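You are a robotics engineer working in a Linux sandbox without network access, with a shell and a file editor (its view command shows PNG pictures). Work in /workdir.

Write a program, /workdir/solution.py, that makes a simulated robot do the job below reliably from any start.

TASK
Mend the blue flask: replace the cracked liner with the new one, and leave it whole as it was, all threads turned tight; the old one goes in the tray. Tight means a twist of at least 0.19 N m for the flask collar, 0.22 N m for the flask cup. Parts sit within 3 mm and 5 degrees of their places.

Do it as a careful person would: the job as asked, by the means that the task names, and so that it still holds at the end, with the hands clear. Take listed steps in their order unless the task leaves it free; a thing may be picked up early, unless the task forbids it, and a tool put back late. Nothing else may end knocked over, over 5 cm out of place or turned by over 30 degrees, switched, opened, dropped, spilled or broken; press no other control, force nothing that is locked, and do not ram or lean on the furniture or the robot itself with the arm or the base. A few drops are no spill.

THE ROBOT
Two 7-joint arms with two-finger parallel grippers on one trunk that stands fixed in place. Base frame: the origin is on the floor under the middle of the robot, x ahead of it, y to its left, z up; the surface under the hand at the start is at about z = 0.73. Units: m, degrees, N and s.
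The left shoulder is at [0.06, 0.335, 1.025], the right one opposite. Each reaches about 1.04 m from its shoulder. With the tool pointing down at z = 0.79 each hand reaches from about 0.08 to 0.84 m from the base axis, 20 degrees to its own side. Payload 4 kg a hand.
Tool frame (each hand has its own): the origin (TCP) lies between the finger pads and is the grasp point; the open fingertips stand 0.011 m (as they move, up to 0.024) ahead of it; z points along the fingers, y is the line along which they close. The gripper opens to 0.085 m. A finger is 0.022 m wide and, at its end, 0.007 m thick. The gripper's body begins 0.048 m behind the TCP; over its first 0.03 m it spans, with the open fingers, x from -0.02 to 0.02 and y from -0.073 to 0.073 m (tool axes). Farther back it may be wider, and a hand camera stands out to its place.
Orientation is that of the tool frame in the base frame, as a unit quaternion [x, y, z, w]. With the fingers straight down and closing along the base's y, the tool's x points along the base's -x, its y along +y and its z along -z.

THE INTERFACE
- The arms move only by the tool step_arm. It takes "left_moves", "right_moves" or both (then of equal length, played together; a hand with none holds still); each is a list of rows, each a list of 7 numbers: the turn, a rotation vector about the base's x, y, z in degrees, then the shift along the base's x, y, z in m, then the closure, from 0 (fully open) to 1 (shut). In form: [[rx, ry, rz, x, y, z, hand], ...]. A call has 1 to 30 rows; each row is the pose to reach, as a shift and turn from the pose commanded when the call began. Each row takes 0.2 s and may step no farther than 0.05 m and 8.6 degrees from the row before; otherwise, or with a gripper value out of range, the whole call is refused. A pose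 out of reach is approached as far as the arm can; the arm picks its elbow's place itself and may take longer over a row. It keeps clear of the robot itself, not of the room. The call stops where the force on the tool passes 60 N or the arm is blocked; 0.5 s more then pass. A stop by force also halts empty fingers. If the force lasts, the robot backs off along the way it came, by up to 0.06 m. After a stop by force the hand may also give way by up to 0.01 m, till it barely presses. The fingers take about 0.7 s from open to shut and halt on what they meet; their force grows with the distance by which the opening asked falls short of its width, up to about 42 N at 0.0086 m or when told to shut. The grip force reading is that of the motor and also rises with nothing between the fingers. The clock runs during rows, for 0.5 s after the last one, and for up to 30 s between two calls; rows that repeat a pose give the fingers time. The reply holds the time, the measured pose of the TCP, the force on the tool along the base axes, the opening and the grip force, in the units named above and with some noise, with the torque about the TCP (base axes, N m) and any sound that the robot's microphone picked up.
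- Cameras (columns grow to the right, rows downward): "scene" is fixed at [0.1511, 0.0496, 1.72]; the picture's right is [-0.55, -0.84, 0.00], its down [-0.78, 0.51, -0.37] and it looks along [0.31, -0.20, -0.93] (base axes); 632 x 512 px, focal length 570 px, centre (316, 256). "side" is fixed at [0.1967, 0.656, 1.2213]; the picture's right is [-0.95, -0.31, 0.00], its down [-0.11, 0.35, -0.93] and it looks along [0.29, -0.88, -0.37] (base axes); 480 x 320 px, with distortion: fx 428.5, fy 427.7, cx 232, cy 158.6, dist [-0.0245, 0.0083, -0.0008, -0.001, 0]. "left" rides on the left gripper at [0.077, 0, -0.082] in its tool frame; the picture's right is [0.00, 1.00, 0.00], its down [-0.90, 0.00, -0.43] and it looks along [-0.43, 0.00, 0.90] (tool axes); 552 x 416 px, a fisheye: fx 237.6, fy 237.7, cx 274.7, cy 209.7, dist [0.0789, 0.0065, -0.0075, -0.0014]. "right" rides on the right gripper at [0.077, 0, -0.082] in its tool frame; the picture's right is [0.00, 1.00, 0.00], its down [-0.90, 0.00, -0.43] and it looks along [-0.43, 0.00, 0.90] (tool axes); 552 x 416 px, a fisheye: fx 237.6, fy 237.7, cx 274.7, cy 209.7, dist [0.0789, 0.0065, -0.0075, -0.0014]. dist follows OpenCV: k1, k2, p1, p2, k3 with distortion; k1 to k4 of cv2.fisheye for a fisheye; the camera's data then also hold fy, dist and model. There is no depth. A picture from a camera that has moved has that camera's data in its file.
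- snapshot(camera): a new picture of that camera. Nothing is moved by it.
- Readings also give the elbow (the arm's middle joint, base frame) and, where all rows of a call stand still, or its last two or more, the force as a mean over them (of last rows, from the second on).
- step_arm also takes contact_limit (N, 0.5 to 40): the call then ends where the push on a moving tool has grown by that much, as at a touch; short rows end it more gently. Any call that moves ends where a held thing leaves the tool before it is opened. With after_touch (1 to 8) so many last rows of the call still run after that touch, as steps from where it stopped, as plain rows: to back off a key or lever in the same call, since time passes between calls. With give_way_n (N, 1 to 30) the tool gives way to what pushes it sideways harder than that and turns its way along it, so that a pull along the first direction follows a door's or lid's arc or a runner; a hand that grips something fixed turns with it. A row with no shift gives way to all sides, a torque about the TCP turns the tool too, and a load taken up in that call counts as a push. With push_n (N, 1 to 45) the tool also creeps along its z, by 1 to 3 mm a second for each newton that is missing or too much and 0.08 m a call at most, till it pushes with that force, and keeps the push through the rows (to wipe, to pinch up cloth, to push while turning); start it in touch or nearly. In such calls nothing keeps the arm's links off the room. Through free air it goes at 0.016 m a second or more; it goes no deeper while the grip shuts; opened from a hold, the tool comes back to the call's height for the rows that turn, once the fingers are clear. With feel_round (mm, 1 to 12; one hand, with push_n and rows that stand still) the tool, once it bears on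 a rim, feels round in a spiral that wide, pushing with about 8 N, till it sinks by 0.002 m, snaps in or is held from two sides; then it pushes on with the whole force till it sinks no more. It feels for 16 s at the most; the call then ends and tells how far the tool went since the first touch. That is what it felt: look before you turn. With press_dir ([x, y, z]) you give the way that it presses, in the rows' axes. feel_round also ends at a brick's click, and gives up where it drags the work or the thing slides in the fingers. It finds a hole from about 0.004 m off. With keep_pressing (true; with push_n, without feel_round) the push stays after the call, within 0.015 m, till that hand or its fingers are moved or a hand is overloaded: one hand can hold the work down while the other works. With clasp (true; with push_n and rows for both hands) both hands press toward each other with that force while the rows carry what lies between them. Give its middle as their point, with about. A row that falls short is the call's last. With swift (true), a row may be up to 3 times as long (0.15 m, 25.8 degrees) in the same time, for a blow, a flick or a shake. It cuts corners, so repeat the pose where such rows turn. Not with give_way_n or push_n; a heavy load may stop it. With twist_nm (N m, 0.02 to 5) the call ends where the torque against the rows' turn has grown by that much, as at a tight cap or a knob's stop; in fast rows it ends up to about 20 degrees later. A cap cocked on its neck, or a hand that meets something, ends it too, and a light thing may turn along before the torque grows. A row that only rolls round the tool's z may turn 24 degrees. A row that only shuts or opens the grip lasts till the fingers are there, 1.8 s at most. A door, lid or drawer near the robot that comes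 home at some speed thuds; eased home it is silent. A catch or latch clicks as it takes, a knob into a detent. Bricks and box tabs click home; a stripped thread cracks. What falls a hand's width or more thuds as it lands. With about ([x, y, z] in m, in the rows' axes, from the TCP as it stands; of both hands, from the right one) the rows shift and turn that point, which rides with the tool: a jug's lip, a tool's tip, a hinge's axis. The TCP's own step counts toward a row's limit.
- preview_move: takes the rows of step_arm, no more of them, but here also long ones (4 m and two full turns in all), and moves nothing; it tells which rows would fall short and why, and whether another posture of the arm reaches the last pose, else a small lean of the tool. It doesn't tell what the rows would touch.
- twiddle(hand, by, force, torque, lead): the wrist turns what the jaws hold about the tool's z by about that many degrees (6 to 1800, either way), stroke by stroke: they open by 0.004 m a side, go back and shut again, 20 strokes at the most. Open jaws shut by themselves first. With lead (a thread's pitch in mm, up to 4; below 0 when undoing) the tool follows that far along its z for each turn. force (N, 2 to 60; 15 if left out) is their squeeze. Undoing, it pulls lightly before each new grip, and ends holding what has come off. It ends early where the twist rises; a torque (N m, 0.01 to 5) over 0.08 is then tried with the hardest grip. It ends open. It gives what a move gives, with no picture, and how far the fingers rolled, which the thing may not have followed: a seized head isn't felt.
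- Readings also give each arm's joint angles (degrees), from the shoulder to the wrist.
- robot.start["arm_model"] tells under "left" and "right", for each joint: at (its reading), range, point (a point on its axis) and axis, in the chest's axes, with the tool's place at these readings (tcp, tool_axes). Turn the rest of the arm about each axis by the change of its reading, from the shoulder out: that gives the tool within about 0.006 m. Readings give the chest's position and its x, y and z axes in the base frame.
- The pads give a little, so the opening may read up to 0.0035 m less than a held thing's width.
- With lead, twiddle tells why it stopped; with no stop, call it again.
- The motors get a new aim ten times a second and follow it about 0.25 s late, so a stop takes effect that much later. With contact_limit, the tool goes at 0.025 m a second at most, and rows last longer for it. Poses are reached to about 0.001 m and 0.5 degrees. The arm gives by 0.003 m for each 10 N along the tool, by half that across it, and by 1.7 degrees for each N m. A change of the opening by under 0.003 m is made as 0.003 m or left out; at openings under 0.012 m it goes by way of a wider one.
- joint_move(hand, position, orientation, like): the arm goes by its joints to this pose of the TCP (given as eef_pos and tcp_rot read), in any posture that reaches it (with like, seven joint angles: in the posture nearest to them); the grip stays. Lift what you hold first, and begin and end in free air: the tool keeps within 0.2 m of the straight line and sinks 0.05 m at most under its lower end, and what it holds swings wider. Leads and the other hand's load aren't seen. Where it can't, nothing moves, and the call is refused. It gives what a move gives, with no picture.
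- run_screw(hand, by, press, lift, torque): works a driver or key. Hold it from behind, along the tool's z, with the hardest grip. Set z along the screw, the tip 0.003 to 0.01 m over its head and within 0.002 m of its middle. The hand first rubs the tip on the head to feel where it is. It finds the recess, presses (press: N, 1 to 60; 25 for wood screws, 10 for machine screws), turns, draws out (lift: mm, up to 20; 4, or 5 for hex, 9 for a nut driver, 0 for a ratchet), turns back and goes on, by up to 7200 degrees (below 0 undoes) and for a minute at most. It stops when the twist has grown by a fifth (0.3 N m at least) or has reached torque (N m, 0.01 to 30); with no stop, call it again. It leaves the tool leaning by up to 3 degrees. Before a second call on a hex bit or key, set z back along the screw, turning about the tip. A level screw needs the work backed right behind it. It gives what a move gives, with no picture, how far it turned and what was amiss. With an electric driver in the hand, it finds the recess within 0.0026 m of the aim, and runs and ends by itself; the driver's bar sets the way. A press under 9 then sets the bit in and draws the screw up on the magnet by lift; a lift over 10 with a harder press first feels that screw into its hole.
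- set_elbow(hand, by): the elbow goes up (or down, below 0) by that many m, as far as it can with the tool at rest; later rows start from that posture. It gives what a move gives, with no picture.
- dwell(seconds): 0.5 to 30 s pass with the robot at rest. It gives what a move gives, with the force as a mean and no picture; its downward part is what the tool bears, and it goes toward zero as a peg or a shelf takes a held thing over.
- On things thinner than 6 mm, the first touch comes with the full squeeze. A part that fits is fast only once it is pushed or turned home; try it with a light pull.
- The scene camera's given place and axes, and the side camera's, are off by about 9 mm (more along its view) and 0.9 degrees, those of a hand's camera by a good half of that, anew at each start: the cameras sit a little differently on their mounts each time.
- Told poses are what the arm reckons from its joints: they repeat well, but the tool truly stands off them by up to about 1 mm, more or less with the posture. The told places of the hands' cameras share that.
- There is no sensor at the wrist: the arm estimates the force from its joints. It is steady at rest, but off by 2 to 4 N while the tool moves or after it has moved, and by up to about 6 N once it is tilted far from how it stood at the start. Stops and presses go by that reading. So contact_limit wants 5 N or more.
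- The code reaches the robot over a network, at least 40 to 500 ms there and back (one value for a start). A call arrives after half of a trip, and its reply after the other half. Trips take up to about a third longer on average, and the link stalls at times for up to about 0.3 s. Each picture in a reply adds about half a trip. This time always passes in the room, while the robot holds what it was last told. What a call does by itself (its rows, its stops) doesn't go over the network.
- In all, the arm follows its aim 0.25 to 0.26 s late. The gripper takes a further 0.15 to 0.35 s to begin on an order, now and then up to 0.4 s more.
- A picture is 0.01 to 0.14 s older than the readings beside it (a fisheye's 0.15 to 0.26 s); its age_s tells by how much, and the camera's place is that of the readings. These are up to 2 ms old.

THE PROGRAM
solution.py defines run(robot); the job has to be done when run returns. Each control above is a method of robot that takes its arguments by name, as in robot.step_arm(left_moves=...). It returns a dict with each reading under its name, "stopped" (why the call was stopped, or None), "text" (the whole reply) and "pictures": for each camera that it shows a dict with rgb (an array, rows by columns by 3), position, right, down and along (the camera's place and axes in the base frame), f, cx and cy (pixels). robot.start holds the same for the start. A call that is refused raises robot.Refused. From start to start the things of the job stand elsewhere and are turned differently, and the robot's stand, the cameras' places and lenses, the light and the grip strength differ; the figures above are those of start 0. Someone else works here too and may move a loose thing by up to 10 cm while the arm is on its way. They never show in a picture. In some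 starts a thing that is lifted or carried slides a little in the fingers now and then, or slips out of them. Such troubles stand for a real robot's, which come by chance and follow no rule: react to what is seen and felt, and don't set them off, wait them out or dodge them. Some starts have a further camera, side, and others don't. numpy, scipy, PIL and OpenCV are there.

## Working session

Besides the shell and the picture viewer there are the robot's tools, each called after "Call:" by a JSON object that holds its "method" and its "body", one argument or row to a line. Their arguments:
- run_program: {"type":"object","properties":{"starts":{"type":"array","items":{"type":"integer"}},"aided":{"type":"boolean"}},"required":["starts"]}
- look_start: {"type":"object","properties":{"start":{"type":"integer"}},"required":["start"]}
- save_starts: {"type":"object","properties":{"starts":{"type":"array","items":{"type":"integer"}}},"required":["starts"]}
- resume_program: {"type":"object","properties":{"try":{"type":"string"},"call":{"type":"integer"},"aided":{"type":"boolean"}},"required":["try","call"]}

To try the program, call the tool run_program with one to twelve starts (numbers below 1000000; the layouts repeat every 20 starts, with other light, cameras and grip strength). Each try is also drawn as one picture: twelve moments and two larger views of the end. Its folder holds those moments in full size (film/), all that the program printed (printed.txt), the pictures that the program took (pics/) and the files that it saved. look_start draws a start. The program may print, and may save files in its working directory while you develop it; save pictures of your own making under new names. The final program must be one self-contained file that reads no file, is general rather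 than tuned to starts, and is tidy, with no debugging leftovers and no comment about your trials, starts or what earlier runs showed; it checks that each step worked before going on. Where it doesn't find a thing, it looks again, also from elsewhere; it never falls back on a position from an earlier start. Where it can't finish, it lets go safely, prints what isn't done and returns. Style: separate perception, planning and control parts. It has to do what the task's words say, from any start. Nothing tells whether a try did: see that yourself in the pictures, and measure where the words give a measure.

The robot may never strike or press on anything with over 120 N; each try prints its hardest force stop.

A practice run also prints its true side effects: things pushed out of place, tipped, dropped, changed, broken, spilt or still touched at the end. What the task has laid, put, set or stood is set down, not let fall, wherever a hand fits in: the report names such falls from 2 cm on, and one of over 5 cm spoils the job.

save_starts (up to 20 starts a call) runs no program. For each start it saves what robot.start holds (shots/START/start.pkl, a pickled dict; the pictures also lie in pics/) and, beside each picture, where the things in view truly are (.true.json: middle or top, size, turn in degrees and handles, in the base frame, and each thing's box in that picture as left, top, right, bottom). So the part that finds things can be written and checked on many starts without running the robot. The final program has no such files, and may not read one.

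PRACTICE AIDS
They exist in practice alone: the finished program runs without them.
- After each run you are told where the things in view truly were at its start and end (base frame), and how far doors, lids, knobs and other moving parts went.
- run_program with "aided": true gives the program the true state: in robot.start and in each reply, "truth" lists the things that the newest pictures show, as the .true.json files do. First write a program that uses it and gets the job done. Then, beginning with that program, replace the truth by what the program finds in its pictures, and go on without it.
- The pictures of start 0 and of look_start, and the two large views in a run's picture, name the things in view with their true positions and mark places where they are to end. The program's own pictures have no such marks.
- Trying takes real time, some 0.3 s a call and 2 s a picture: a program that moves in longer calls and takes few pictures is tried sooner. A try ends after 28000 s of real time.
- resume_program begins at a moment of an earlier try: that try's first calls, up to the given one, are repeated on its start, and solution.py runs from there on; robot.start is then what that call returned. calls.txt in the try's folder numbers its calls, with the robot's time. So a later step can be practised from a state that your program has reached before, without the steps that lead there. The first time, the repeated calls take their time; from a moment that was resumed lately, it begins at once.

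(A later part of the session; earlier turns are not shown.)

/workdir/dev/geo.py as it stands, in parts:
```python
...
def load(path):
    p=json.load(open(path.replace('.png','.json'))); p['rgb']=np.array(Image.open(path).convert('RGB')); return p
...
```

```bash
cd /workdir && cat src/c_find.py
```

```text
# ======================================================================================
# Perception: finding and measuring the round parts
# ======================================================================================

SEEN, SURE = 0.2, 0.35      # qualities of a match


@dataclass
class Pose:
    """Where a round part is: the middle of its foot and the direction of its axis."""
    foot: np.ndarray
    axis: np.ndarray
    quality: float = 0.0

    @property
    def xy(self):
        return self.foot[:2]

    def circle(self):
        """Unit vectors all round the axis."""
        return heading(np.arange(0, 360, 15)).T @ np.linalg.svd(self.axis[None])[2][1:]

    def moved(self, shift, turn, pivot):
        matrix = rotation(turn)
        return Pose(pivot + matrix @ (self.foot - pivot) + shift, matrix @ self.axis)


def contour(shape, pose, eye):
    """The points of a part's silhouette and circular edges that can be seen from eye, with their tangents."""
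    toward = eye - pose.foot
    eye_height = toward @ pose.axis
    front = toward - eye_height * pose.axis + 1e-9 * np.cross(pose.axis, (0.6, 0.8, 0.1))
    distance = np.linalg.norm(front)
    frame = np.array([front / distance, np.cross(pose.axis, front / distance), pose.axis])
    points, tangents = [], []
    for radius, height in shape.rings:
        angle = np.linspace(0, 2 * np.pi, int(radius / 0.0003), endpoint=False)
        points.append(np.column_stack([radius * np.cos(angle), radius * np.sin(angle), 0 * angle + height]))
        tangents.append(np.column_stack([-np.sin(angle), np.cos(angle), 0 * angle]))
    for (r0, h0), (r1, h1) in zip(shape.outline, shape.outline[1:]):
        share = np.arange(0.0015, h1 - h0, 0.003) / (h1 - h0)
        radius, height, slope = r0 + share * (r1 - r0), h0 + share * (h1 - h0), (r1 - r0) / (h1 - h0)
        cos = (radius - slope * (height - eye_height)) / distance
        radius, height, cos = (v[abs(cos) < 0.98] for v in (radius, height, cos))
        for sin in (np.sqrt(1 - cos ** 2), -np.sqrt(1 - cos ** 2)):
            points.append(np.column_stack([radius * cos, radius * sin, height]))
            tangents.append(np.column_stack([slope * cos, slope * sin, 0 * cos + 1]))
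    points, tangents = np.concatenate(points), np.concatenate(tangents)
    sight = (distance, 0, eye_height) - points
    sight /= np.linalg.norm(sight, axis=1, keepdims=True)
    along = points[:, None] + sight[:, None] * np.geomspace(0.002, 0.2, 16)[:, None]
    hidden = (np.hypot(along[..., 0], along[..., 1]) < shape.radius_at(along[..., 2]) - 0.0005).any(1)
    return pose.foot + points[~hidden] @ frame, tangents[~hidden] @ frame


def visible_contour(shape, pose, view):
    """The contour's points that a view shows, with their pixels, their normals there and their weights."""
    points, tangents = contour(shape, pose, view.origin)
    seen = view.read(view.clear, view.project(points)) > 0.5
    points, pixels = points[seen], view.project(points[seen])
    course = view.project(points + 1e-4 * tangents[seen]) - pixels
    length = np.linalg.norm(course, axis=1)
    return points, pixels, course[:, ::-1] * (1, -1) / length[:, None], np.minimum(length / 0.05, 1.0)


def edges_across(view, pixels, normals, reach):
    """How much like an edge the picture is at each half pixel along each normal, from 0 to 1."""
    steps = np.arange(-2 * reach, 2 * reach + 1) / 2
    line = pixels[:, None] + normals[:, None] * steps[:, None]
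    aside = normals[:, None, ::-1] * (1, -1)
    tones = sum(view.read(view.tones, line + k * aside) for k in (-1.2, 0, 1.2)) / 3
    slope = np.linalg.norm(np.gradient(tones, 0.5, axis=1), axis=2)
    lengthwise = np.linalg.norm(view.read(view.tones, line + aside) - view.read(view.tones, line - aside), axis=2) / 2
    strength = slope / (ndimage.maximum_filter1d(slope, 9, axis=1) + lengthwise + 2.5)
    return strength ** 2 * view.read(view.clear, line)


def fit(shape, views, pose, reach, lift=0.0):
    """Shifts an upright part sideways within reach, and up or down within lift, till its contour lies on edges."""
    freedoms = np.diag([reach, reach, lift])[:3 if lift else 2]
    for span, count in ((1.0, 23 if lift else 33), (0.3, 11), (0.12, 9)):
        steps = [np.linspace(-span, span, count)] * len(freedoms)
        trials = np.stack(np.meshgrid(*steps), -1).reshape(-1, len(freedoms))
        scores, total = np.zeros(len(trials)), 1e-9
        for view in views:
            points, pixels, normals, weight = visible_contour(shape, pose, view)
            if len(points) < 20:
                continue
            rates = ((view.project(points + 0.01 * freedoms[:, None]) - pixels) * normals).sum(-1) * 100
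            extent = int(min(abs(rates).sum(0).max() * span, 80)) + 4
            blur = np.median(np.linalg.norm(rates, axis=0)) * span / (count - 1) * 2
            edges = ndimage.gaussian_filter1d(edges_across(view, pixels, normals, extent), max(blur, 0.3), axis=1)
            places = np.clip(2 * (trials @ rates + extent), 0, 4 * extent - 1e-3)
            index, rows = places.astype(int), np.arange(len(points))
            scores += (edges[rows, index] * (1 - places + index) + edges[rows, index + 1] * (places - index)) @ weight
            total += weight.sum()
        best = (scores / total - 0.02 * (trials ** 2).sum(1)).argmax()
        pose = Pose(pose.foot + trials[best] @ freedoms, pose.axis, scores[best] / total)
    return pose


def colour_share(shape, views, pose):
    """How well the top of a part at this pose has the part's colour; 0 where it cannot be seen."""
    inner = shape is COLLAR
    radius, height = (0.0245, 0.0265) if inner else (0.7 * shape.rings[0][0], shape.height)
    points = pose.foot + height * pose.axis + radius * pose.circle()
    votes = np.concatenate([view.read(view.colours[shape.colour], view.project(points))
                            [view.read(view.clear, view.project(points)) > 0.5] for view in views])
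    return votes.mean() if len(votes) > 6 else 0.0


def top_likeness(shape, views, grid, foot_height):
    """For each cell, how much the views agree that the round top of an upright part lies over it."""
    radius, height = shape.rings[0]
    cells = np.arange(-int(0.04 / grid.step), int(0.04 / grid.step) + 1) * grid.step
    spread, angle = np.hypot(cells[:, None], cells), np.arctan2(cells, cells[:, None])
    ring = np.exp(-0.5 * ((spread - radius) / (0.6 * grid.step)) ** 2)
    disc = abs(spread - 0.022) < 0.004 if shape is COLLAR else spread < 0.85 * radius
    total, seen = 0.0, 0.0
    for view in views:
        pixels = view.project(grid.points(foot_height + height))
        clear = view.read(view.clear, pixels)
        down, across = np.gradient(view.read(view.tones, pixels), axis=(0, 1))
        scale = cv2.erode(clear, np.ones((3, 3))) / ((down ** 2 + across ** 2).sum(2) + 25)
        edge = (cv2.filter2D((down ** 2 - across ** 2).sum(2) * scale, -1, ring * np.cos(2 * angle) / ring.sum())
                + cv2.filter2D(2 * (down * across).sum(2) * scale, -1, ring * np.sin(2 * angle) / ring.sum()))
        colour = cv2.filter2D(view.read(view.colours[shape.colour], pixels) * clear, -1, disc / disc.sum())
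        total = total + np.maximum(edge, 0) * colour
        seen = seen + cv2.filter2D(clear, -1, disc / disc.sum())
    return total / (seen + 0.15 * len(views))


def judge(shape, views, foot):
    """The pose of an upright part close to a place; its quality tells how well the views bear it out."""
    pose = fit(shape, views, Pose(foot, UP), 0.005)
    return replace(pose, quality=pose.quality * ramp(colour_share(shape, views, pose), 0.0, 0.55))


def find(shape, views, foot_height, near=None, reach=0.13, allowed=None):
    """The likeliest pose of an upright part, anywhere on the table or near a point; None if it is not seen."""
    grid = Grid(0.002) if near is None else Grid(0.002, near[:2] - reach - 0.04, near[:2] + reach + 0.04)
    likeness = top_likeness(shape, views, grid, foot_height)
    if near is not None:
        likeness *= np.linalg.norm(grid.xy - near[:2], axis=2) < reach
    if allowed is not None:
        likeness *= allowed(grid.xy)
    peaks = (likeness == ndimage.maximum_filter(likeness, 11)) & (likeness > max(0.04, 0.4 * likeness.max()))
    found = [judge(shape, views, at(xy, foot_height)) for xy in grid.xy[peaks][np.argsort(-likeness[peaks])[:4]]]
    say('find', shape.name, [(round(p.quality, 2), p.xy.round(4).tolist()) for p in found[:3]])
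    return max((pose for pose in found if pose.quality > SEEN), key=lambda pose: pose.quality, default=None)


def find_slide(shape, pose, before, now, pivot, hinge):
    """How far a held part has sunk, and turned about the line between the fingers, from one view to another."""
    points, pixels, normals, weight = visible_contour(shape, pose, now)
    pattern, edges = edges_across(before, pixels, normals, 4), edges_across(now, pixels, normals, 44)
    pattern = (pattern - pattern.mean(1, keepdims=True)) * weight[:, None]
    match = np.einsum("ik,isk->is", pattern, sliding_window_view(edges, pattern.shape[1], axis=1))
    sinks, turns = np.arange(-0.002, 0.0201, 0.0005), np.arange(-20, 20.1, 0.5)
    turned = pivot + (points - pivot) @ rotation(turns[:, None] * hinge).transpose(0, 2, 1)
    offsets = ((now.project(turned - sinks[:, None, None, None] * UP) - pixels) * normals).sum(-1)
    scores = match[np.arange(len(points)), np.clip(2 * offsets + 80.5, 0, 160).astype(int)].sum(-1)
    sink, turn = np.unravel_index(scores.argmax(), scores.shape)
    say('slide', shape.name, round(sinks[sink] * 1000, 1), turns[turn], round(match[:, 80].sum() / scores.max(), 2))
    return (sinks[sink], turns[turn]) if scores.max() > 2 * match[:, 80].sum() else (0.0, 0.0)


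def track(shape, views, known, allowed):
    """A part's pose near its known one; None if the views do not show it."""
    pose = judge(shape, views, known.foot)
    if pose.quality > SURE:
        return pose
    other = find(shape, views, known.foot[2], known.xy, allowed=allowed)
    if other and other.quality > max(SURE, 1.5 * pose.quality):
        return other
    return pose if pose.quality > SEEN else None


# ======================================================================================
# Perception: the tray and the rest of the table
# ======================================================================================

@dataclass
class Tray:
    xy: np.ndarray
    yaw: float

    def outside(self, xy):
        """How far points lie outside the rim, seen from above; below zero inside."""
        offset = np.asarray(xy) - self.xy
        beyond = abs(np.stack([offset @ heading(self.yaw), offset @ heading(self.yaw + 90)], -1)) - TRAY_SIZE[:2] / 2
        return np.linalg.norm(np.maximum(beyond, 0), axis=-1) + np.minimum(beyond.max(-1), 0)


def tally(views, grid, height, colour):
    """Per cell at a height: the summed share of a colour over the views, and how many views see it."""
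    votes, seen = 0.0, 0.0
    for view in views:
        pixels = view.project(grid.points(height))
        clear = view.read(view.clear, pixels)
        votes, seen = votes + view.read(view.colours[colour], pixels) * clear, seen + clear
    return votes, seen


def find_tray(views, table, known=None):
    """The dull rectangle of the tray's size with wood round it.

    A known tray is given up only if another place fits clearly better and wood shows where it stood.
    """
    grid = Grid(0.004) if known is None else Grid(0.004, known.xy - 0.28, known.xy + 0.28)
    wood, seen = tally(views, grid, table + 0.7 * TRAY_SIZE[2], "wood")
    dull = tally(views, grid, table + 0.7 * TRAY_SIZE[2], "dull")[0]
    patch = Grid(grid.step, (-0.16, -0.16), (0.161, 0.161)).xy
    best, tray, to_beat = 0.0, None, 0.35 if known is None else 0.6
    for yaw in np.arange(0, 180, 3):
        outside = Tray(np.zeros(2), yaw).outside(patch)
        score = 1.0
        for votes, zone in ((dull, outside < -0.004), (wood, abs(outside - 0.014) < 0.009)):
            kernel = (zone / zone.sum()).astype(np.float32)
            share, covered = (cv2.filter2D(v, -1, kernel, borderType=cv2.BORDER_CONSTANT)
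                              for v in (votes / (seen + 0.01), seen / (seen + 0.01)))
            score = score * share / np.maximum(covered, 0.6)
        if known is not None:
            distance = np.linalg.norm(grid.xy - known.xy, axis=2)
            score *= distance < 0.13
            if abs(wrap(2 * (yaw - known.yaw))) < 10:
                to_beat = max(to_beat, 1.25 * score[distance < 0.008].max())
        if score.max() > best:
            best, tray = score.max(), Tray(grid.xy[score > 0.99 * score.max()].mean(0), yaw)
    say('tray', round(best, 2), round(to_beat, 2), tray)
    if best <= to_beat:
        return known
    if known is None:
        return tray
    left_bare = (known.outside(grid.xy) < -0.004) & (tray.outside(grid.xy) > 0) & (wood > 0.25 + 0.25 * seen)
    say('bare', left_bare.sum() * grid.step ** 2)
    return tray if left_bare.sum() * grid.step ** 2 > 0.001 else known


class Surroundings:
    """The bare table and whatever else stands on it, leaving out the things of the job."""

    def __init__(self, views, table, tray, spots):
        self.grid, self.table = Grid(0.01), table
        votes, seen = tally(views, self.grid, table, "wood")
        bare = votes > np.clip(0.3 * seen, 0.6, 1.8)
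        on_table = np.maximum.accumulate(bare, axis=0)
        bare |= on_table & (tray.outside(self.grid.xy) < 0.025)
        for xy in spots:
            bare |= on_table & (np.linalg.norm(self.grid.xy - xy, axis=2) < 0.055)
        self.bare_reach = (ndimage.distance_transform_edt(np.pad(bare, 1))[1:-1, 1:-1] - 0.5) * self.grid.step

        clutter = ~bare & (seen > 0.5) & (on_table | ~bare.any(0))
        pale = ndimage.uniform_filter(tally(views, self.grid, table, "pale")[0] / (seen + 0.01), 9) > 0.3
        boards = ndimage.binary_opening(clutter & pale, np.ones((6, 6)))
        heights = np.where(clutter, 0.015, -1.0)
        for row in range(1, len(heights)):
            heights[row] = np.where(boards[row], np.clip(heights[row - 1], 0, 0.27) + 0.016, heights[row])
        free = np.arange(0, 0.45, self.grid.step) > heights[..., None]
        self.distances = (ndimage.distance_transform_edt(free) - 0.5) * self.grid.step

    def bare_radius(self, xy):
        """Radius of the bare wood round points."""
        return self.grid.read(self.bare_reach, xy)

    def distance(self, points):
        cells = (points - at(self.grid.low, self.table)) / self.grid.step
        values = ndimage.map_coordinates(self.distances, cells.reshape(-1, 3).T, order=1, mode="nearest")
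        return values.reshape(points.shape[:-1])
```

```bash
cd /workdir && cat src/d_plan.py
```

```text
# ======================================================================================
# Planning
# ======================================================================================

TRAVEL_HEIGHT = 0.27        # of an empty hand over the table
HEADROOM = 0.025            # of a carried part over the flask
LOW_CARRY = 0.015           # of a liner that is only shifted on the table
FLASK_LIFTS = (0.015, 0.05)
HOLD_AZIMUTHS, BEST_AZIMUTH = range(-105, -44, 10), -75
STANDOFF = 0.125            # of the holding hand from the flask's axis, before it closes in
WORK_REACH = 0.61           # of the flask from the right shoulder
WRIST_BACK = 0.3095         # from the tool's centre
MARGIN, LEAST_MARGIN = 0.006, 0.001     # round a gripping hand


@dataclass(frozen=True)
class Arm:
    """Reach and orientations of one arm; side is 1 for the left and -1 for the right."""
    side: int

    @property
    def shoulder(self):
        return np.array([0.06, 0.335 * self.side, 1.025])

    def spread(self, xy):
        return np.linalg.norm(np.asarray(xy)[..., :2] - self.shoulder[:2], axis=-1)

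    def bearing(self, xy):
        return np.degrees(np.arctan2(xy[1] - self.shoulder[1], xy[0] - self.shoulder[0]))

    def down(self, xy, roll, lean=0.0):
        """Fingers down; at roll 0 the wrist is in the middle of its range and a lean points the fingers outward."""
        return rotation((self.bearing(xy) + roll) * UP) @ np.diag([1.0, -1.0, -1.0]) @ rotation([0, lean, 0])

    def roll(self, xy, orientation):
        return wrap(np.degrees(np.arctan2(orientation[0, 1], -orientation[1, 1])) - self.bearing(xy))

    def elbow_and_wrist(self, position, orientation):
        """With the elbow at its highest; None where the pose is out of easy reach."""
        upper, fore = 0.4208, 0.3143
        wrist = position - WRIST_BACK * orientation[:, 2]
        distance = np.linalg.norm(wrist - self.shoulder)
        if not 0.27 < distance < 0.716:
            return None
        line = (wrist - self.shoulder) / distance
        along = (upper ** 2 - fore ** 2 + distance ** 2) / (2 * distance)
        lift = (UP - line * line[2]) / np.sqrt(1 - line[2] ** 2)
        elbow = self.shoulder + along * line + np.sqrt(upper ** 2 - along ** 2) * lift
        return (elbow, wrist) if (wrist - elbow) @ orientation[:, 2] / fore > np.cos(np.radians(110)) else None

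    def reaches(self, position, orientation):
        return self.elbow_and_wrist(position, orientation) is not None

    def upright_joints(self, xy, roll):
        return [-self.side * self.bearing(xy), 20, 0, 75, 0, 90, -self.side * roll]

    def rest_pose(self):
        position = np.array([0.40, 0.02 + 0.28 * self.side, 1.10])
        return position, self.down(position, 0)

    def survey_poses(self, attempt):
        """Poses from which the table is seen from many sides, heights and slants, other ones at each attempt."""
        aside = 0.025 * heading(135 * attempt) * (attempt > 0)
        for x, y, z, roll, lean in ((0.42, 0.17, 1.08, 60, (-18, -10)), (0.53, 0.16, 1.12, -25, (0, 0)),
                                    (0.52, 0.20, 1.05, -20, (-24, 0)), (0.46, 0.15, 1.06, -110, (0, 0)),
                                    (0.42, 0.20, 1.08, -40, (0, -24))):
            position = at(aside + (x, 0.04 + self.side * y), z)
            slant = rotation([self.side * lean[0], lean[1], 0])
            yield position, slant @ self.down(position, -self.side * roll)


LEFT, RIGHT = Arm(1), Arm(-1)


def sideways(azimuth):
    """Fingers nearly level and pointing along an azimuth, with the camera on top."""
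    return rotation(azimuth * UP) @ rotation([0, 3, 0]) @ np.array([[0.0, 0, 1], [0, -1, 0], [1, 0, 0]])


SIDEWAYS_REST = np.array([0.42, 0.22, 1.10]), sideways(-80)
SIDEWAYS_JOINTS = [0, 50, 0, 110, 90, -90, 0]


def hand_balls(position, orientation, gap):
    """Gripper, camera and wrist as balls (x, y, z, radius) in the base frame."""
    balls = [(0, 0, -0.09, 0.04), (-0.033, 0, -0.092, 0.022), (0.077, 0, -0.107, 0.025)]
    balls += [(0, 0, -back, 0.047) for back in (0.15, 0.20, 0.25)]
    for side in (-1, 1):
        balls += [(0.006, side * (gap / 2 + 0.005), 0.014, 0.007), (-0.006, side * (gap / 2 + 0.005), 0.014, 0.007),
                  (0, side * (gap / 2 + 0.006), -0.008, 0.012), (0, side * (gap / 2 + 0.014), -0.038, 0.019),
                  (0, side * 0.035, -0.065, 0.024), (0.03, side * 0.025, -0.152, 0.032), (0, side * 0.04, -0.31, 0.05)]
    balls = np.array(balls)
    return np.column_stack([position + balls[:, :3] @ orientation.T, balls[:, 3]])


def open_gap(shape):
    return min(shape.width + 0.024, FULL_GAP)


def grip_position(shape, foot, orientation):
    """Where the tool's centre goes to grip an upright part; a leaning hand pivots about the fingertips."""
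    slant = np.hypot(*orientation[:2, 2])
    return foot + (shape.grip_height - 0.0155 + 0.005 * slant) * UP - 0.0155 * orientation[:, 2]


def beyond(first, second):
    """Signed distance from a solid, given how far a point lies beyond it in two directions at right angles."""
    return np.hypot(np.maximum(first, 0), np.maximum(second, 0)) + np.minimum(np.maximum(first, second), 0)


@dataclass
class Hold:
    """How the left hand holds the flask: from which side, where, and how high it carries it there."""
    azimuth: float
    spot: np.ndarray
    lift: float


@dataclass
class Scene:
    """What is known of the table: the flask, the parts that stand loose, the tray and the left hand's hold.

    barred holds (arm, place) for each place that an arm has failed to get to; margin is the room that a grip needs.
    """
    surroundings: Surroundings
    table: float
    tray: Tray
    flask: Pose
    fitted: list
    loose: dict
    hold: Hold = None
    barred: tuple = ()
    margin: float = MARGIN

    @property
    def over_flask(self):
        return self.table + flask_shape(self.fitted).height + HEADROOM

    def clearing_height(self, part):
        """Of a part that is only moved out of the way: the brittle liners are kept close to the table."""
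        return self.table + LOW_CARRY if part in (NEW_LINER, OLD_LINER) else self.over_flask

    def without(self, part):
        return replace(self, loose={other: pose for other, pose in self.loose.items() if other != part})

    def having(self, part, xy):
        return replace(self, loose={**self.loose, part: Pose(self.ground(xy), UP)})

    def held(self, hold):
        return replace(self, hold=hold, flask=Pose(self.ground(hold.spot), UP))

    def in_tray(self, xy):
        return self.tray.outside(xy[:2]) < 0

    def bars(self, arm, xy):
        return any(other is arm and np.linalg.norm(place[:2] - xy[:2]) < 0.04 for other, place in self.barred)

    def ground(self, xy):
        return at(xy, self.table + TRAY_FLOOR * self.in_tray(xy))

    def vacant(self, part, xy):
        """Whether a loose part could stand at these points, which nothing else is known to take up."""
        others = [(CASING, self.flask), *self.without(part).loose.items()]
        free = np.all([np.linalg.norm(xy - pose.xy, axis=-1) > part.radius + other.radius - 0.008
                       for other, pose in others], axis=0)
        return free & (self.tray.outside(xy) > 0) if part is NEW_LINER else free

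    def hold_pose(self, xy, azimuth, back=0.0):
        return at(xy - back * heading(azimuth), self.table + CASING.grip_height), sideways(azimuth)

    def approach(self, xy, azimuth):
        """The balls that the left hand sweeps as it closes in on a place."""
        return np.vstack([hand_balls(*self.hold_pose(xy, azimuth, back), FULL_GAP)
                          for back in np.linspace(0, STANDOFF, 4)])

    def clearance(self, balls, flask=True):
        """The least distance of each set of balls from the things on the table."""
        points = balls[..., :3]
        from_rim = abs(self.tray.outside(points[..., :2]) + 0.003) - 0.003
        distance = np.minimum(self.surroundings.distance(points),
                              beyond(from_rim, points[..., 2] - self.table - TRAY_SIZE[2]))
        posts = [(pose.xy, part.radius, pose.foot[2] + part.height) for part, pose in self.loose.items()]
        if flask:
            posts += [(self.flask.xy, part.radius, self.table + part.seat + part.height)
                      for part in (CASING, *self.fitted)]
        if self.hold:
            holder = hand_balls(*self.hold_pose(self.flask.xy, self.hold.azimuth), CASING.width)
            posts += [(ball[:2], ball[3], ball[2] + ball[3]) for ball in holder]
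        for xy, radius, top in posts:
            distance = np.minimum(distance, beyond(np.linalg.norm(points[..., :2] - xy, axis=-1) - radius,
                                                   points[..., 2] - top))
        return (distance - balls[..., 3]).min(-1)

    def beside_holder(self, balls):
        """The least distance of each set of balls from the arm that holds the flask, seen from above."""
        if not self.hold:
            return np.inf
        arm = np.linspace(LEFT.shoulder[:2], self.flask.xy - WRIST_BACK * heading(self.hold.azimuth), 8)
        return (np.linalg.norm(balls[..., None, :2] - arm, axis=-1).min(-1) - balls[..., 3]).min(-1) - 0.055


def read_scene(views, table, fitted, loose):
    """The scene that the views show, given what was last on the flask and on the table; None if it is not seen."""
    missing = [part for part in PARTS if part not in fitted and part not in loose]
    options = [(fitted, fitted)] + [(fitted + [part], fitted + [replace(part, seat=part.seat + part.thread)])
                                    for part in missing if part.seat == ASSEMBLY[min(len(fitted), 3)].seat]
    flasks = [(find(flask_shape(shown), views, table), parts) for parts, shown in options]
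    flask, fitted = max(flasks, key=lambda found: found[0].quality if found[0] else 0.0)
    tray = find_tray(views, table)
    if flask is None or tray is None:
        return None
    scene = Scene(None, table, tray, flask, list(fitted), {})
    for part, known in loose.items():
        pose = judge(part, views, known.foot)
        if pose.quality > SEEN:
            scene = scene.having(part, pose.xy)
    for part in PARTS:
        if part not in scene.fitted and part not in scene.loose:
            pose = find(part, views, table, allowed=partial(scene.vacant, part))
            scene = scene.having(part, pose.xy) if pose else scene
    spots = [pose.xy for pose in (flask, *scene.loose.values())]
    return replace(scene, surroundings=Surroundings(views, table, tray, spots))


def best_grip(scene, arm, part, foot, lean, margin=0.0):
    """The freest orientation for gripping or releasing a part that stands at foot, with its cost; None if none."""
    scene, margin, choices = scene.without(part), max(margin, scene.margin), []
    highest = scene.table + max(TRAVEL_HEIGHT, CASING.height + HEADROOM + part.grip_height)
    for roll in range(-120, 121, 15):
        orientation = arm.down(foot, roll, lean)
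        position = grip_position(part, foot, orientation)
        if arm.reaches(position, orientation) and arm.reaches(at(position, highest), orientation):
            choices.append((roll, orientation, hand_balls(position, orientation, open_gap(part))))
    if not choices or scene.bars(arm, foot):
        return None
    balls = np.array([balls for _, _, balls in choices])
    room = np.minimum(scene.clearance(balls), scene.beside_holder(balls))
    costs = 10 * np.maximum(0.025 - room, 0) + [0.0003 * abs(roll) for roll, _, _ in choices]
    best = np.where(room > margin, costs, np.inf).argmin()
    return (costs[best], choices[best][1]) if room[best] > margin else None


def plan_grip(scene, arm, part, foot):
    """Cost, orientation and lean for picking a part up, with the hand as upright as it can be; None if it can't."""
    for lean in (0, 12, 24, -12, -24, 36):
        grip = best_grip(scene, arm, part, foot, lean)
        if grip:
            return grip[0] + 0.01 * abs(lean), grip[1], lean
    return None


def plan_route(scene, arm, part, start, goal, height):
    """Waypoints and the lowest foot height, from height on, at which a held part gets from start to goal."""
    scene, ring = scene.without(part), heading(np.arange(0, 360, 30)).T
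    levels = ((0, 0), (0, part.radius), (part.grip_height - 0.024, part.width / 2 + 0.012),
              (part.grip_height + 0.025, part.width / 2 + 0.035), (part.grip_height + 0.08, 0.10))
    body = np.concatenate([np.column_stack([radius * ring, np.full((len(ring), 2), (z, 0))]) for z, radius in levels])
    vias = (start + goal) / 2 + Grid(0.04, (-0.2, -0.2), (0.21, 0.21)).xy.reshape(-1, 2)
    vias = vias[(arm.spread(vias) > 0.3) & (arm.spread(vias) < max(arm.spread(start), arm.spread(goal), 0.58))]
    vias = vias[np.argsort(np.linalg.norm(vias - start, axis=1) + np.linalg.norm(vias - goal, axis=1))]

    def room(a, b, z):
        line = np.linspace(a, b, int(np.linalg.norm(b - a) / 0.012) + 2)
        if z < scene.table + 0.025 and scene.surroundings.bare_radius(line).min() < 0.01:
            return -1.0
        return scene.clearance(body + np.column_stack([line, np.full((len(line), 2), (z, 0))])[:, None]).min()

    for z in height + np.array([0.0, 0.02, 0.04]):
        needed = min(0.012, room(start, start, z) - 0.002, room(goal, goal, z) - 0.002)
        if needed < -0.012:
            continue
        if room(start, goal, z) > needed:
            return [goal], z
        for via in vias:
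            if room(start, via, z) > needed and room(via, goal, z) > needed:
                return [via, goal], z
    return None


def spots_for(scene, part, near):
    """Places on bare wood where the right hand can stand a part and fetch it again, with costs, best first."""
    scene = scene.without(part)
    xy = scene.surroundings.grid.xy[::2, ::2].reshape(-1, 2)
    spread, bare, from_tray = RIGHT.spread(xy), scene.surroundings.bare_radius(xy), scene.tray.outside(xy)
    usable = (bare > part.radius + 0.015) & (from_tray > part.radius + 0.015) & (spread > 0.3) & (spread < 0.64)
    usable &= xy[:, 1] > -0.34
    cost = (np.linalg.norm(xy - near, axis=1) + 4 * np.maximum(0.075 - bare, 0) + 3 * np.maximum(0.06 - from_tray, 0)
            + 2 * np.maximum(abs(spread - 0.46) - 0.10, 0) + 2 * np.maximum(-0.25 - xy[:, 1], 0))
    others = [(scene.flask.xy, 0.14)] + [(pose.xy, 0.13 if max(other.height, part.height) > 0.1 else 0.10)
                                         for other, pose in scene.loose.items()]
    for place, berth in others:
        distance = np.linalg.norm(xy - place, axis=1)
        usable &= distance > berth - 0.03
        cost += 6 * np.maximum(berth - distance, 0)
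    if scene.hold:
        for ball in scene.approach(scene.flask.xy, scene.hold.azimuth):
            usable &= beyond(np.linalg.norm(xy - ball[:2], axis=1) - part.radius,
                             ball[2] - scene.table - part.height) > ball[3] + 0.01
    for index in np.flatnonzero(usable)[np.argsort(cost[usable])]:
        grip = best_grip(scene, RIGHT, part, at(xy[index], scene.table), 0, margin=0.012)
        if grip:
            yield cost[index] + grip[0], xy[index]


def spots_in_tray(scene):
    """Places on the tray's middle line where the right hand can stand the old liner, from the centre out."""
    for along in (0, 0.02, -0.02, 0.04, -0.04, 0.06, -0.06):
        xy = scene.tray.xy + along * heading(scene.tray.yaw)
        if best_grip(scene, RIGHT, OLD_LINER, scene.ground(xy), 0, margin=0.015):
            yield xy


def plan_set_down(scene, arm, load, wish):
    """Foot and hand orientation for standing a held part: as wished, in the tray if it belongs there, or nearby."""
    places = chain([] if wish is None else [wish], spots_in_tray(scene) if load.part is OLD_LINER else [],
                   (xy for _, xy in spots_for(scene, load.part, scene.flask.xy)))
    for xy in places:
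        grip = best_grip(scene, arm, load.part, scene.ground(xy), load.lean)
        if grip:
            return scene.ground(xy), grip[1]
    return None


def side_is_free(scene, xy, azimuth, margin):
    """Whether the left hand can come down beside a place and close in on it from an azimuth."""
    position, orientation = scene.hold_pose(xy, azimuth, STANDOFF)
    stations = (at(position, scene.table + TRAVEL_HEIGHT), position, scene.hold_pose(xy, azimuth)[0])
    return (all(LEFT.reaches(station, orientation) for station in stations) and not scene.bars(LEFT, position)
            and scene.clearance(scene.approach(xy, azimuth), flask=False) > margin)


def way_is_free(scene, hold, margin):
    """Whether the left hand can carry the flask straight to the hold's spot."""
    rim = np.column_stack([CASING.radius * heading(np.arange(0, 360, 30)).T, np.zeros((12, 2))])
    carried = [np.vstack([hand_balls(*scene.hold_pose(xy, hold.azimuth), FULL_GAP), rim + (*xy, scene.table, 0),
                          rim + (*xy, scene.table + 0.1, 0)]) + (0, 0, hold.lift, 0)
               for xy in np.linspace(scene.flask.xy, hold.spot, 20)]
    room = replace(scene, hold=None).clearance(np.array(carried), flask=False)
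    return room.min() > min(margin, 0.01, room[0] - 0.002, room[-1] - 0.002)


def hold_fits(scene, hold, margin):
    """Whether the left hand can take the flask and bring it to the work spot, and the right hand turn above it."""
    if not all(side_is_free(scene, xy, hold.azimuth, margin) for xy in (scene.flask.xy, hold.spot)):
        return False
    if scene.bars(RIGHT, hold.spot):
        return False
    above = at(hold.spot, scene.table + COLLAR.seat + COLLAR.grip_height)
    turning = np.vstack([hand_balls(above, RIGHT.down(above, roll), FULL_GAP) for roll in range(-120, 121, 30)])
    return scene.clearance(turning, flask=False) > margin and (not hold.lift or way_is_free(scene, hold, margin))


def possible_holds(scene, margin):
    """Ways to hold the flask at the few nearest spots that suit both hands."""
    start = scene.flask.xy
    xy = scene.surroundings.grid.xy[::2, ::2].reshape(-1, 2)
    xy = xy[(abs(RIGHT.spread(xy) - 0.48) < WORK_REACH - 0.50) & (scene.surroundings.bare_radius(xy) > 0.06)
            & (scene.tray.outside(xy) > 0.045) & (np.linalg.norm(xy - start, axis=1) > 0.02)]
    spots = list(xy[np.argsort(np.linalg.norm(xy - start, axis=1))])
    if 0.33 < RIGHT.spread(start) < WORK_REACH:
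        spots.insert(0, start)
    azimuths = [azimuth for azimuth in HOLD_AZIMUTHS if side_is_free(scene, start, azimuth, margin)]
    taken = []
    for spot in spots[:120]:
        if len(taken) == 3 or any(np.linalg.norm(spot - other) < 0.06 for other in taken):
            continue
        holds = []
        for azimuth in azimuths:
            ways = (Hold(azimuth, spot, lift) for lift in ((0.0,) if spot is start else FLASK_LIFTS))
            holds += [next((hold for hold in ways if hold_fits(scene, hold, margin)), None)]
        if any(holds):
            taken.append(spot)
            yield from filter(None, holds)


def grips_for(scene, part):
    """Cost, arm and lean for each arm that can pick a loose part up, cheapest first."""
    grips = [(plan_grip(scene, arm, part, scene.loose[part].foot), arm) for arm in (LEFT, RIGHT)]
    return sorted(((grip[0], arm, grip[2]) for grip, arm in grips if grip), key=lambda grip: grip[0])


def plan_move(scene, part, grips, xy):
    """Cost and arm for moving a loose part to a place with one of these grips; None if it can't be done."""
    for cost, arm, lean in grips:
        if best_grip(scene, arm, part, scene.ground(xy), lean):
            route = plan_route(scene, arm, part, scene.loose[part].xy, xy, scene.clearing_height(part))
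            if route:
                return cost + 5 * (route[1] - scene.table), arm
    return None


def plan_clearing(scene, hold, part, margin):
    """Cost, arm and place for getting a part out of the hold's way and into the right hand's reach."""
    foot, working = scene.loose[part].foot, scene.held(hold)

    def harmless(xy):
        return hold_fits(replace(scene, loose={}).having(part, xy), hold, margin + 0.005)

    grip = plan_grip(working, RIGHT, part, foot)
    if grip and RIGHT.spread(foot) < 0.68 and harmless(foot):
        return grip[0], None, foot[:2]
    grips = grips_for(scene, part)
    for cost, xy in islice(spots_for(working, part, (foot[:2] + hold.spot) / 2), 60 if grips else 0):
        if np.linalg.norm(xy - scene.flask.xy) > 0.11 and harmless(xy):
            move = plan_move(scene, part, grips, xy)
            if move:
                return 0.1 + cost + move[0], move[1], xy
    return None


def plan_around(scene, hold, margin):
    """The cost of working with a hold, and the moves (part, arm, place) that must come first; None if it won't do."""
    cost, moves = 0.002 * abs(hold.azimuth - BEST_AZIMUTH), []
    if hold.lift:
        cost += 0.25 + 2 * hold.lift + np.linalg.norm(hold.spot - scene.flask.xy)
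    for part in (part for part in ASSEMBLY if part in scene.loose):
        clearing = plan_clearing(scene, hold, part, margin)
        if clearing is None:
            return None
        price, arm, place = clearing
        cost, scene = cost + price, scene.having(part, place)
        moves += [(part, arm, place)] if arm else []
    if OLD_LINER in scene.fitted:
        working = scene.held(hold)
        cost += 0.5 * (next(spots_in_tray(working), None) is None)
        for part in scene.fitted[:0:-1]:
            price, place = next(spots_for(working, part, hold.spot), (2.0, hold.spot))
            cost, working = cost + 0.5 * price, working.having(part, place)
    return cost, moves


def plan_work(scene):
    """The cheapest hold with the moves that must come first; None if there is none."""
    fixed = replace(scene, loose={part: pose for part, pose in scene.loose.items() if part not in ASSEMBLY})
    for margin in (0.012, 0.004):
        plans = [(hold, plan_around(scene, hold, margin)) for hold in possible_holds(fixed, margin)]
        plans = [(plan[0], hold, plan[1]) for hold, plan in plans if plan]
        if plans:
            say('plan', margin, len(plans), min(plan[0] for plan in plans))
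            return min(plans, key=lambda plan: plan[0])[1:]
    return None


def plan_making_room(scene):
    """A move (part, arm, place) of a part that hems another in, after which the work can be planned; None if none."""
    for part, pose in scene.loose.items():
        grips, tried = grips_for(scene, part), [pose.xy]
        if not grips or not plan_work(scene.without(part)):
            continue
        places = spots_in_tray(scene) if part is OLD_LINER else (xy for _, xy in spots_for(scene, part, pose.xy))
        for xy in islice(places, 60):
            if len(tried) < 6 and np.linalg.norm(xy - tried, axis=1).min() > 0.035:
                tried.append(xy)
                move = plan_move(scene, part, grips, xy)
                if move and plan_work(scene.having(part, xy)):
                    return part, move[1], xy
    return None


def plan_return(scene, home):
    """How the flask can be brought back to a place, at best as it is held now; None if no way is free."""
    released = replace(scene, hold=None)
    azimuths = [azimuth for azimuth in sorted(HOLD_AZIMUTHS, key=lambda azimuth: abs(azimuth - BEST_AZIMUTH))
                if all(side_is_free(released, xy, azimuth, 0.004) for xy in (home, scene.flask.xy))]
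    if scene.hold and side_is_free(released, home, scene.hold.azimuth, 0.0):
        azimuths.insert(0, scene.hold.azimuth)
    say('azimuths', azimuths)
    ways = (Hold(azimuth, home, lift) for azimuth in azimuths for lift in FLASK_LIFTS)
    return next((way for way in ways if way_is_free(scene, way, 0.004)), None)
```

```bash
cd /workdir && ls runs/044_start3019/pics/*.png | xargs -n1 basename | sed -n 55,82p | tr '\n' ' '; echo; cat dev/mk.sh dev/final.py dev/hook.py | head -120; head -c 1500 runs/044_start3019/pics/323_right.json
```

```text
229_right.png 230_left.png 233_right.png 235_right.png 240_right.png 243_right.png 244_left.png 281_left.png 283_right.png 287_right.png 288_left.png 292_right.png 294_right.png 298_right.png 303_right.png 304_left.png 309_right.png 312_right.png 313_left.png 316_right.png 318_right.png 323_right.png 337_left.png 338_right.png 340_left.png 341_right.png 343_left.png 344_right.png 
#!/bin/bash
# mk.sh [experiment]: development build with the logging hook
cd /workdir; cat src/*.py "$@" dev/hook.py > solution.py; python -c "import solution"
# final.py: solution.py from src without the development logging
import glob,re,ast,builtins
s=''.join(open(p).read() for p in sorted(glob.glob('/workdir/src/*.py')))
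s=s.replace('def say(*a):\n    pass\n\n\n','')
s=''.join(l for l in s.splitlines(True) if not re.match(r'\s*say\(',l) and l.strip()!='self.heights = heights')
assert 'say(' not in s
open('/workdir/solution.py','w').write(s)
for i,l in enumerate(s.splitlines(),1):
    if len(l)>120 or l!=l.rstrip(): print('LONG',i,len(l),l.strip()[:70])
tree=ast.parse(s)
loads={n.id for n in ast.walk(tree) if isinstance(n,ast.Name) and isinstance(n.ctx,ast.Load)}|{n.attr for n in ast.walk(tree) if isinstance(n,ast.Attribute) and isinstance(n.ctx,ast.Load)}
for n in ast.walk(tree):
    if isinstance(n,(ast.FunctionDef,ast.ClassDef)) and n.name not in loads and not n.name.startswith('__') and n.name!='run': print('UNUSED def',n.name)
    if isinstance(n,(ast.Import,ast.ImportFrom)):
        for a in n.names:
            if (a.asname or a.name) not in loads: print('UNUSED import',a.name)
    if isinstance(n,ast.Attribute) and isinstance(n.ctx,ast.Store) and n.attr not in loads: print('UNUSED attr',n.attr)
    if isinstance(n,ast.FunctionDef):
        L={m.id for m in ast.walk(n) if isinstance(m,ast.Name) and isinstance(m.ctx,ast.Load)}
        S={m.id for m in ast.walk(n) if isinstance(m,ast.Name) and isinstance(m.ctx,ast.Store)}|{a.arg for a in n.args.args}
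        for v in S-L-{'_','self'}: print('UNUSED var',n.name,v)
for n in tree.body:
    if isinstance(n,ast.Assign):
        for m in ast.walk(n):
            if isinstance(m,ast.Name) and isinstance(m.ctx,ast.Store) and m.id not in loads: print('UNUSED const',m.id)
print(len(s.splitlines()),'lines')


# ---- development only: logs every call and reply
import json as _json
class _Spy:
    def __init__(s, r):
        s._r = r; s.start = r.start; s.Refused = r.Refused; s._f = open('calls.jsonl', 'w'); s._n = 0
        s._log('start', {}, r.start)
    def _plain(s, v):
        if isinstance(v, dict): return {k: s._plain(x) for k, x in v.items() if k not in ('rgb', 'box')}
        if isinstance(v, (list, tuple)): return [s._plain(x) for x in v]
        if isinstance(v, np.ndarray): return v.tolist()
        if isinstance(v, np.generic): return v.item()
        return v
    def _log(s, name, k, r):
        import sys
        stack = []; f = sys._getframe(2)
        while f and f.f_code.co_name != 'run': stack.append(f.f_code.co_name); f = f.f_back
        s._f.write(_json.dumps({'n': s._n, 'call': name, 'stack': stack[::-1], 'args': s._plain(k), 'reply': s._plain(r)}) + '\n'); s._f.flush()
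    def say(s, *a):
        s._f.write(_json.dumps({'n': s._n, 'call': 'say', 'text': ' '.join(str(v) for v in a)}) + '\n'); s._f.flush()
    def __getattr__(s, name):
        f = getattr(s._r, name)
        def call(**k):
            s._n += 1
            try: r = f(**k)
            except s._r.Refused as e:
                s.say('REFUSED', name, e); raise
            s._log(name, k, r); return r
        return call
_run = run
def run(robot):
    global say
    np.set_printoptions(precision=4, suppress=True, linewidth=200)
    spy = _Spy(robot); say = spy.say
    _run(spy)
{"position": [0.3949, 0.0169, 0.8587], "right": [0.7252, -0.6886, -0.0032], "down": [-0.6202, -0.6552, 0.4314], "along": [-0.2992, -0.3109, -0.9021], "f": 237.6, "cx": 274.7, "cy": 209.7, "fy": 237.7, "dist": [0.0789, 0.0065, -0.0075, -0.0014], "model": "fisheye", "age_s": 0.22}
```

```bash
cd /workdir && python - <<'E'
import cv2,numpy as np,json
d='runs/044_start3019/pics/'
ns=['316_right','318_right','323_right','338_right','341_right','343_left']
ims=[]
for n in ns:
    im=cv2.imread(d+n+'.png'); j=json.load(open(d+n+'.json'))
    cv2.putText(im,n+' '+str(j['position']),(5,20),0,0.55,(0,255,255),2); ims.append(im)
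cv2.imwrite('tmp/m.png',np.vstack([np.hstack(ims[:3]),np.hstack(ims[3:])]))
E
cat dev/log.txt | tail -40; cat dev/x_drop.py dev/x_fall.py | head -80
```

```text
# ---- development only: forced troubles
import sys as _sys
_SETS = [
    [('take_off/set_down/carry', 'cup', 2, 'raise'), ('take_off/unscrew/turn', 'collar', 2, 'raise'), ('put_on/measure_flask', None, 2, 'raise'),
     ('screw_on/turn', 'collar', 2, 'raise'), ('put_on/seat', 'cup', 1, 'raise')],
    [('take_hold/set_down/carry', 'new liner', 2, 'raise'), ('take_hold/shift_flask/bring', None, 1, 'raise'), ('take_off/set_down/carry', 'cracked liner', 2, 'raise'),
     ('put_on/carry', 'new liner', 2, 'raise'), ('put_on/let_go', None, 4, 'raise'), ('put_flask_back/shift_flask/bring', None, 2, 'raise')],
    [('take_off/pull_free', 'stopper', 2, 'drop'), ('take_off/pull_free', 'cracked liner', 2, 'drop'), ('unscrew/pull_free', 'cup', 2, 'drop'),
     ('unscrew/pull_free', 'collar', 2, 'drop'), ('put_on/pick_up/note_load', 'collar', 1, 'liftdrop'), ('put_on/pick_up/note_load', 'new liner', 1, 'liftdrop')],
]
_call = Rig.call
_state = {}
def _forced(self, name, **k):
    reply = _call(self, name, **k)
    if 'set' not in _state:
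        _state['set'] = [list(t) for t in _SETS[_CHOOSE(self.robot.start)]]; say('FORCED SET', _state['set'])
    stack = []; f = _sys._getframe(1)
    while f and f.f_code.co_name != 'run': stack.append(f.f_code.co_name); f = f.f_back
    stack = '/'.join(stack[::-1])
    for t in _state['set']:
        hands = [h for h in (self.right, self.left) if h.load and h.load.part.name == t[1]]
        if t[2] > 0 and t[0] in stack and (t[1] is None or hands) and 'clear_hands' not in stack:
            t[2] -= 1
            if t[2] == 0:
                say('FORCED', t, stack)
                if t[3] == 'raise': raise Trouble('forced')
                h = hands[0]
                if t[3] == 'liftdrop': _call(self, 'step_arm', **{h.name + '_moves': [[0, 0, 0, 0, 0, 0.02, 1.0]]})
                _call(self, 'step_arm', **{h.name + '_moves': [[0, 0, 0, 0, 0, 0, 0.0]]})
                _call(self, 'step_arm', **{h.name + '_moves': [[0, 0, 0, 0, 0, 0.04, 0.0], [0, 0, 0, 0, 0, 0.07, 0.0]]})
                _call(self, 'step_arm', **{h.name + '_moves': [[0, 0, 0, 0, 0, 0, 1.0]]})
                if name == 'snapshot': h.check_load()
    return reply
Rig.call = _forced
def _CHOOSE(start):
    c = [t['centre'] for t in start['truth'] if t['name'] == 'flask casing'][0]
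    spread = np.hypot(c[0] - 0.06, c[1] + 0.335)
    return 1 if spread > 0.615 else 0 if int(abs(start['right_eef_pos'][0]) * 1e4) % 2 else 2
def _CHOOSE(start): return 2


# ---- development only: drops at random moments of a carry
import sys as _sys, random as _random
_call = Rig.call
_state = {}
_STOP_AT_TIP = True
_P_DROP = 0.6
class _End(Exception): pass
def _forced(self, name, **k):
    if 'rng' not in _state: _state['rng'] = _random.Random(int(abs(self.robot.start['right_eef_pos'][0]) * 1e5) + 7); _state['n'] = {}
    stack = []; f = _sys._getframe(1)
    while f and f.f_code.co_name != 'run': stack.append(f.f_code.co_name); f = f.f_back
    stack = '/'.join(stack[::-1])
    for h in (self.right, self.left):
        key = h.name + '_moves'
        if name == 'step_arm' and key in k and h.load and '/carry/' in stack and 'clear_hands' not in stack:
            part = h.load.part
            if _state.get('load') is not h.load:
                _state['load'] = h.load
                _state['left'] = _state['rng'].randint(2, 16) if _state['rng'].random() < _P_DROP and _state['n'].get(part.name, 0) < 2 else 999
            rows, n = k[key], _state['left']
            if n < len(rows):
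                _state['left'] = 999; _state['n'][part.name] = _state['n'].get(part.name, 0) + 1
                opened = max(0.0, 1 - (part.width + 0.010) / FULL_GAP)
                rows = rows[:n] + [r[:6] + [opened] for r in (rows[n:] + [rows[-1]] * 4)[:4]]
                z0 = h.load_pose.foot[2]; p0 = h.position
                reply = _call(self, name, **{key: rows})
                foot = z0 + rows[min(n + 1, len(rows) - 1)][5] - 0.73
                _call(self, 'dwell', seconds=1.5)
                _call(self, 'step_arm', **{key: [[0, 0, 0, 0, 0, 0, 1.0]]})
                truth = [t for t in _call(self, 'snapshot', camera='scene')['truth'] + _call(self, 'snapshot', camera=h.name)['truth'] if part.name in t['name']]
                t = truth[0] if truth else {}
                msg = f"DROP {stack.split('/')[1]} {part.name} h {foot:.2f} {'side' if abs(rows[-1][3]) + abs(rows[-1][4]) > 0.01 else 'up'} -> {t.get('centre')} tilt {t.get('tilt')}"
                say(msg); print(msg)
                if _STOP_AT_TIP and t.get('tilt', 0) > 20: raise _End()
                return reply
            _state['left'] = n - len(rows)
    return _call(self, name, **k)
```

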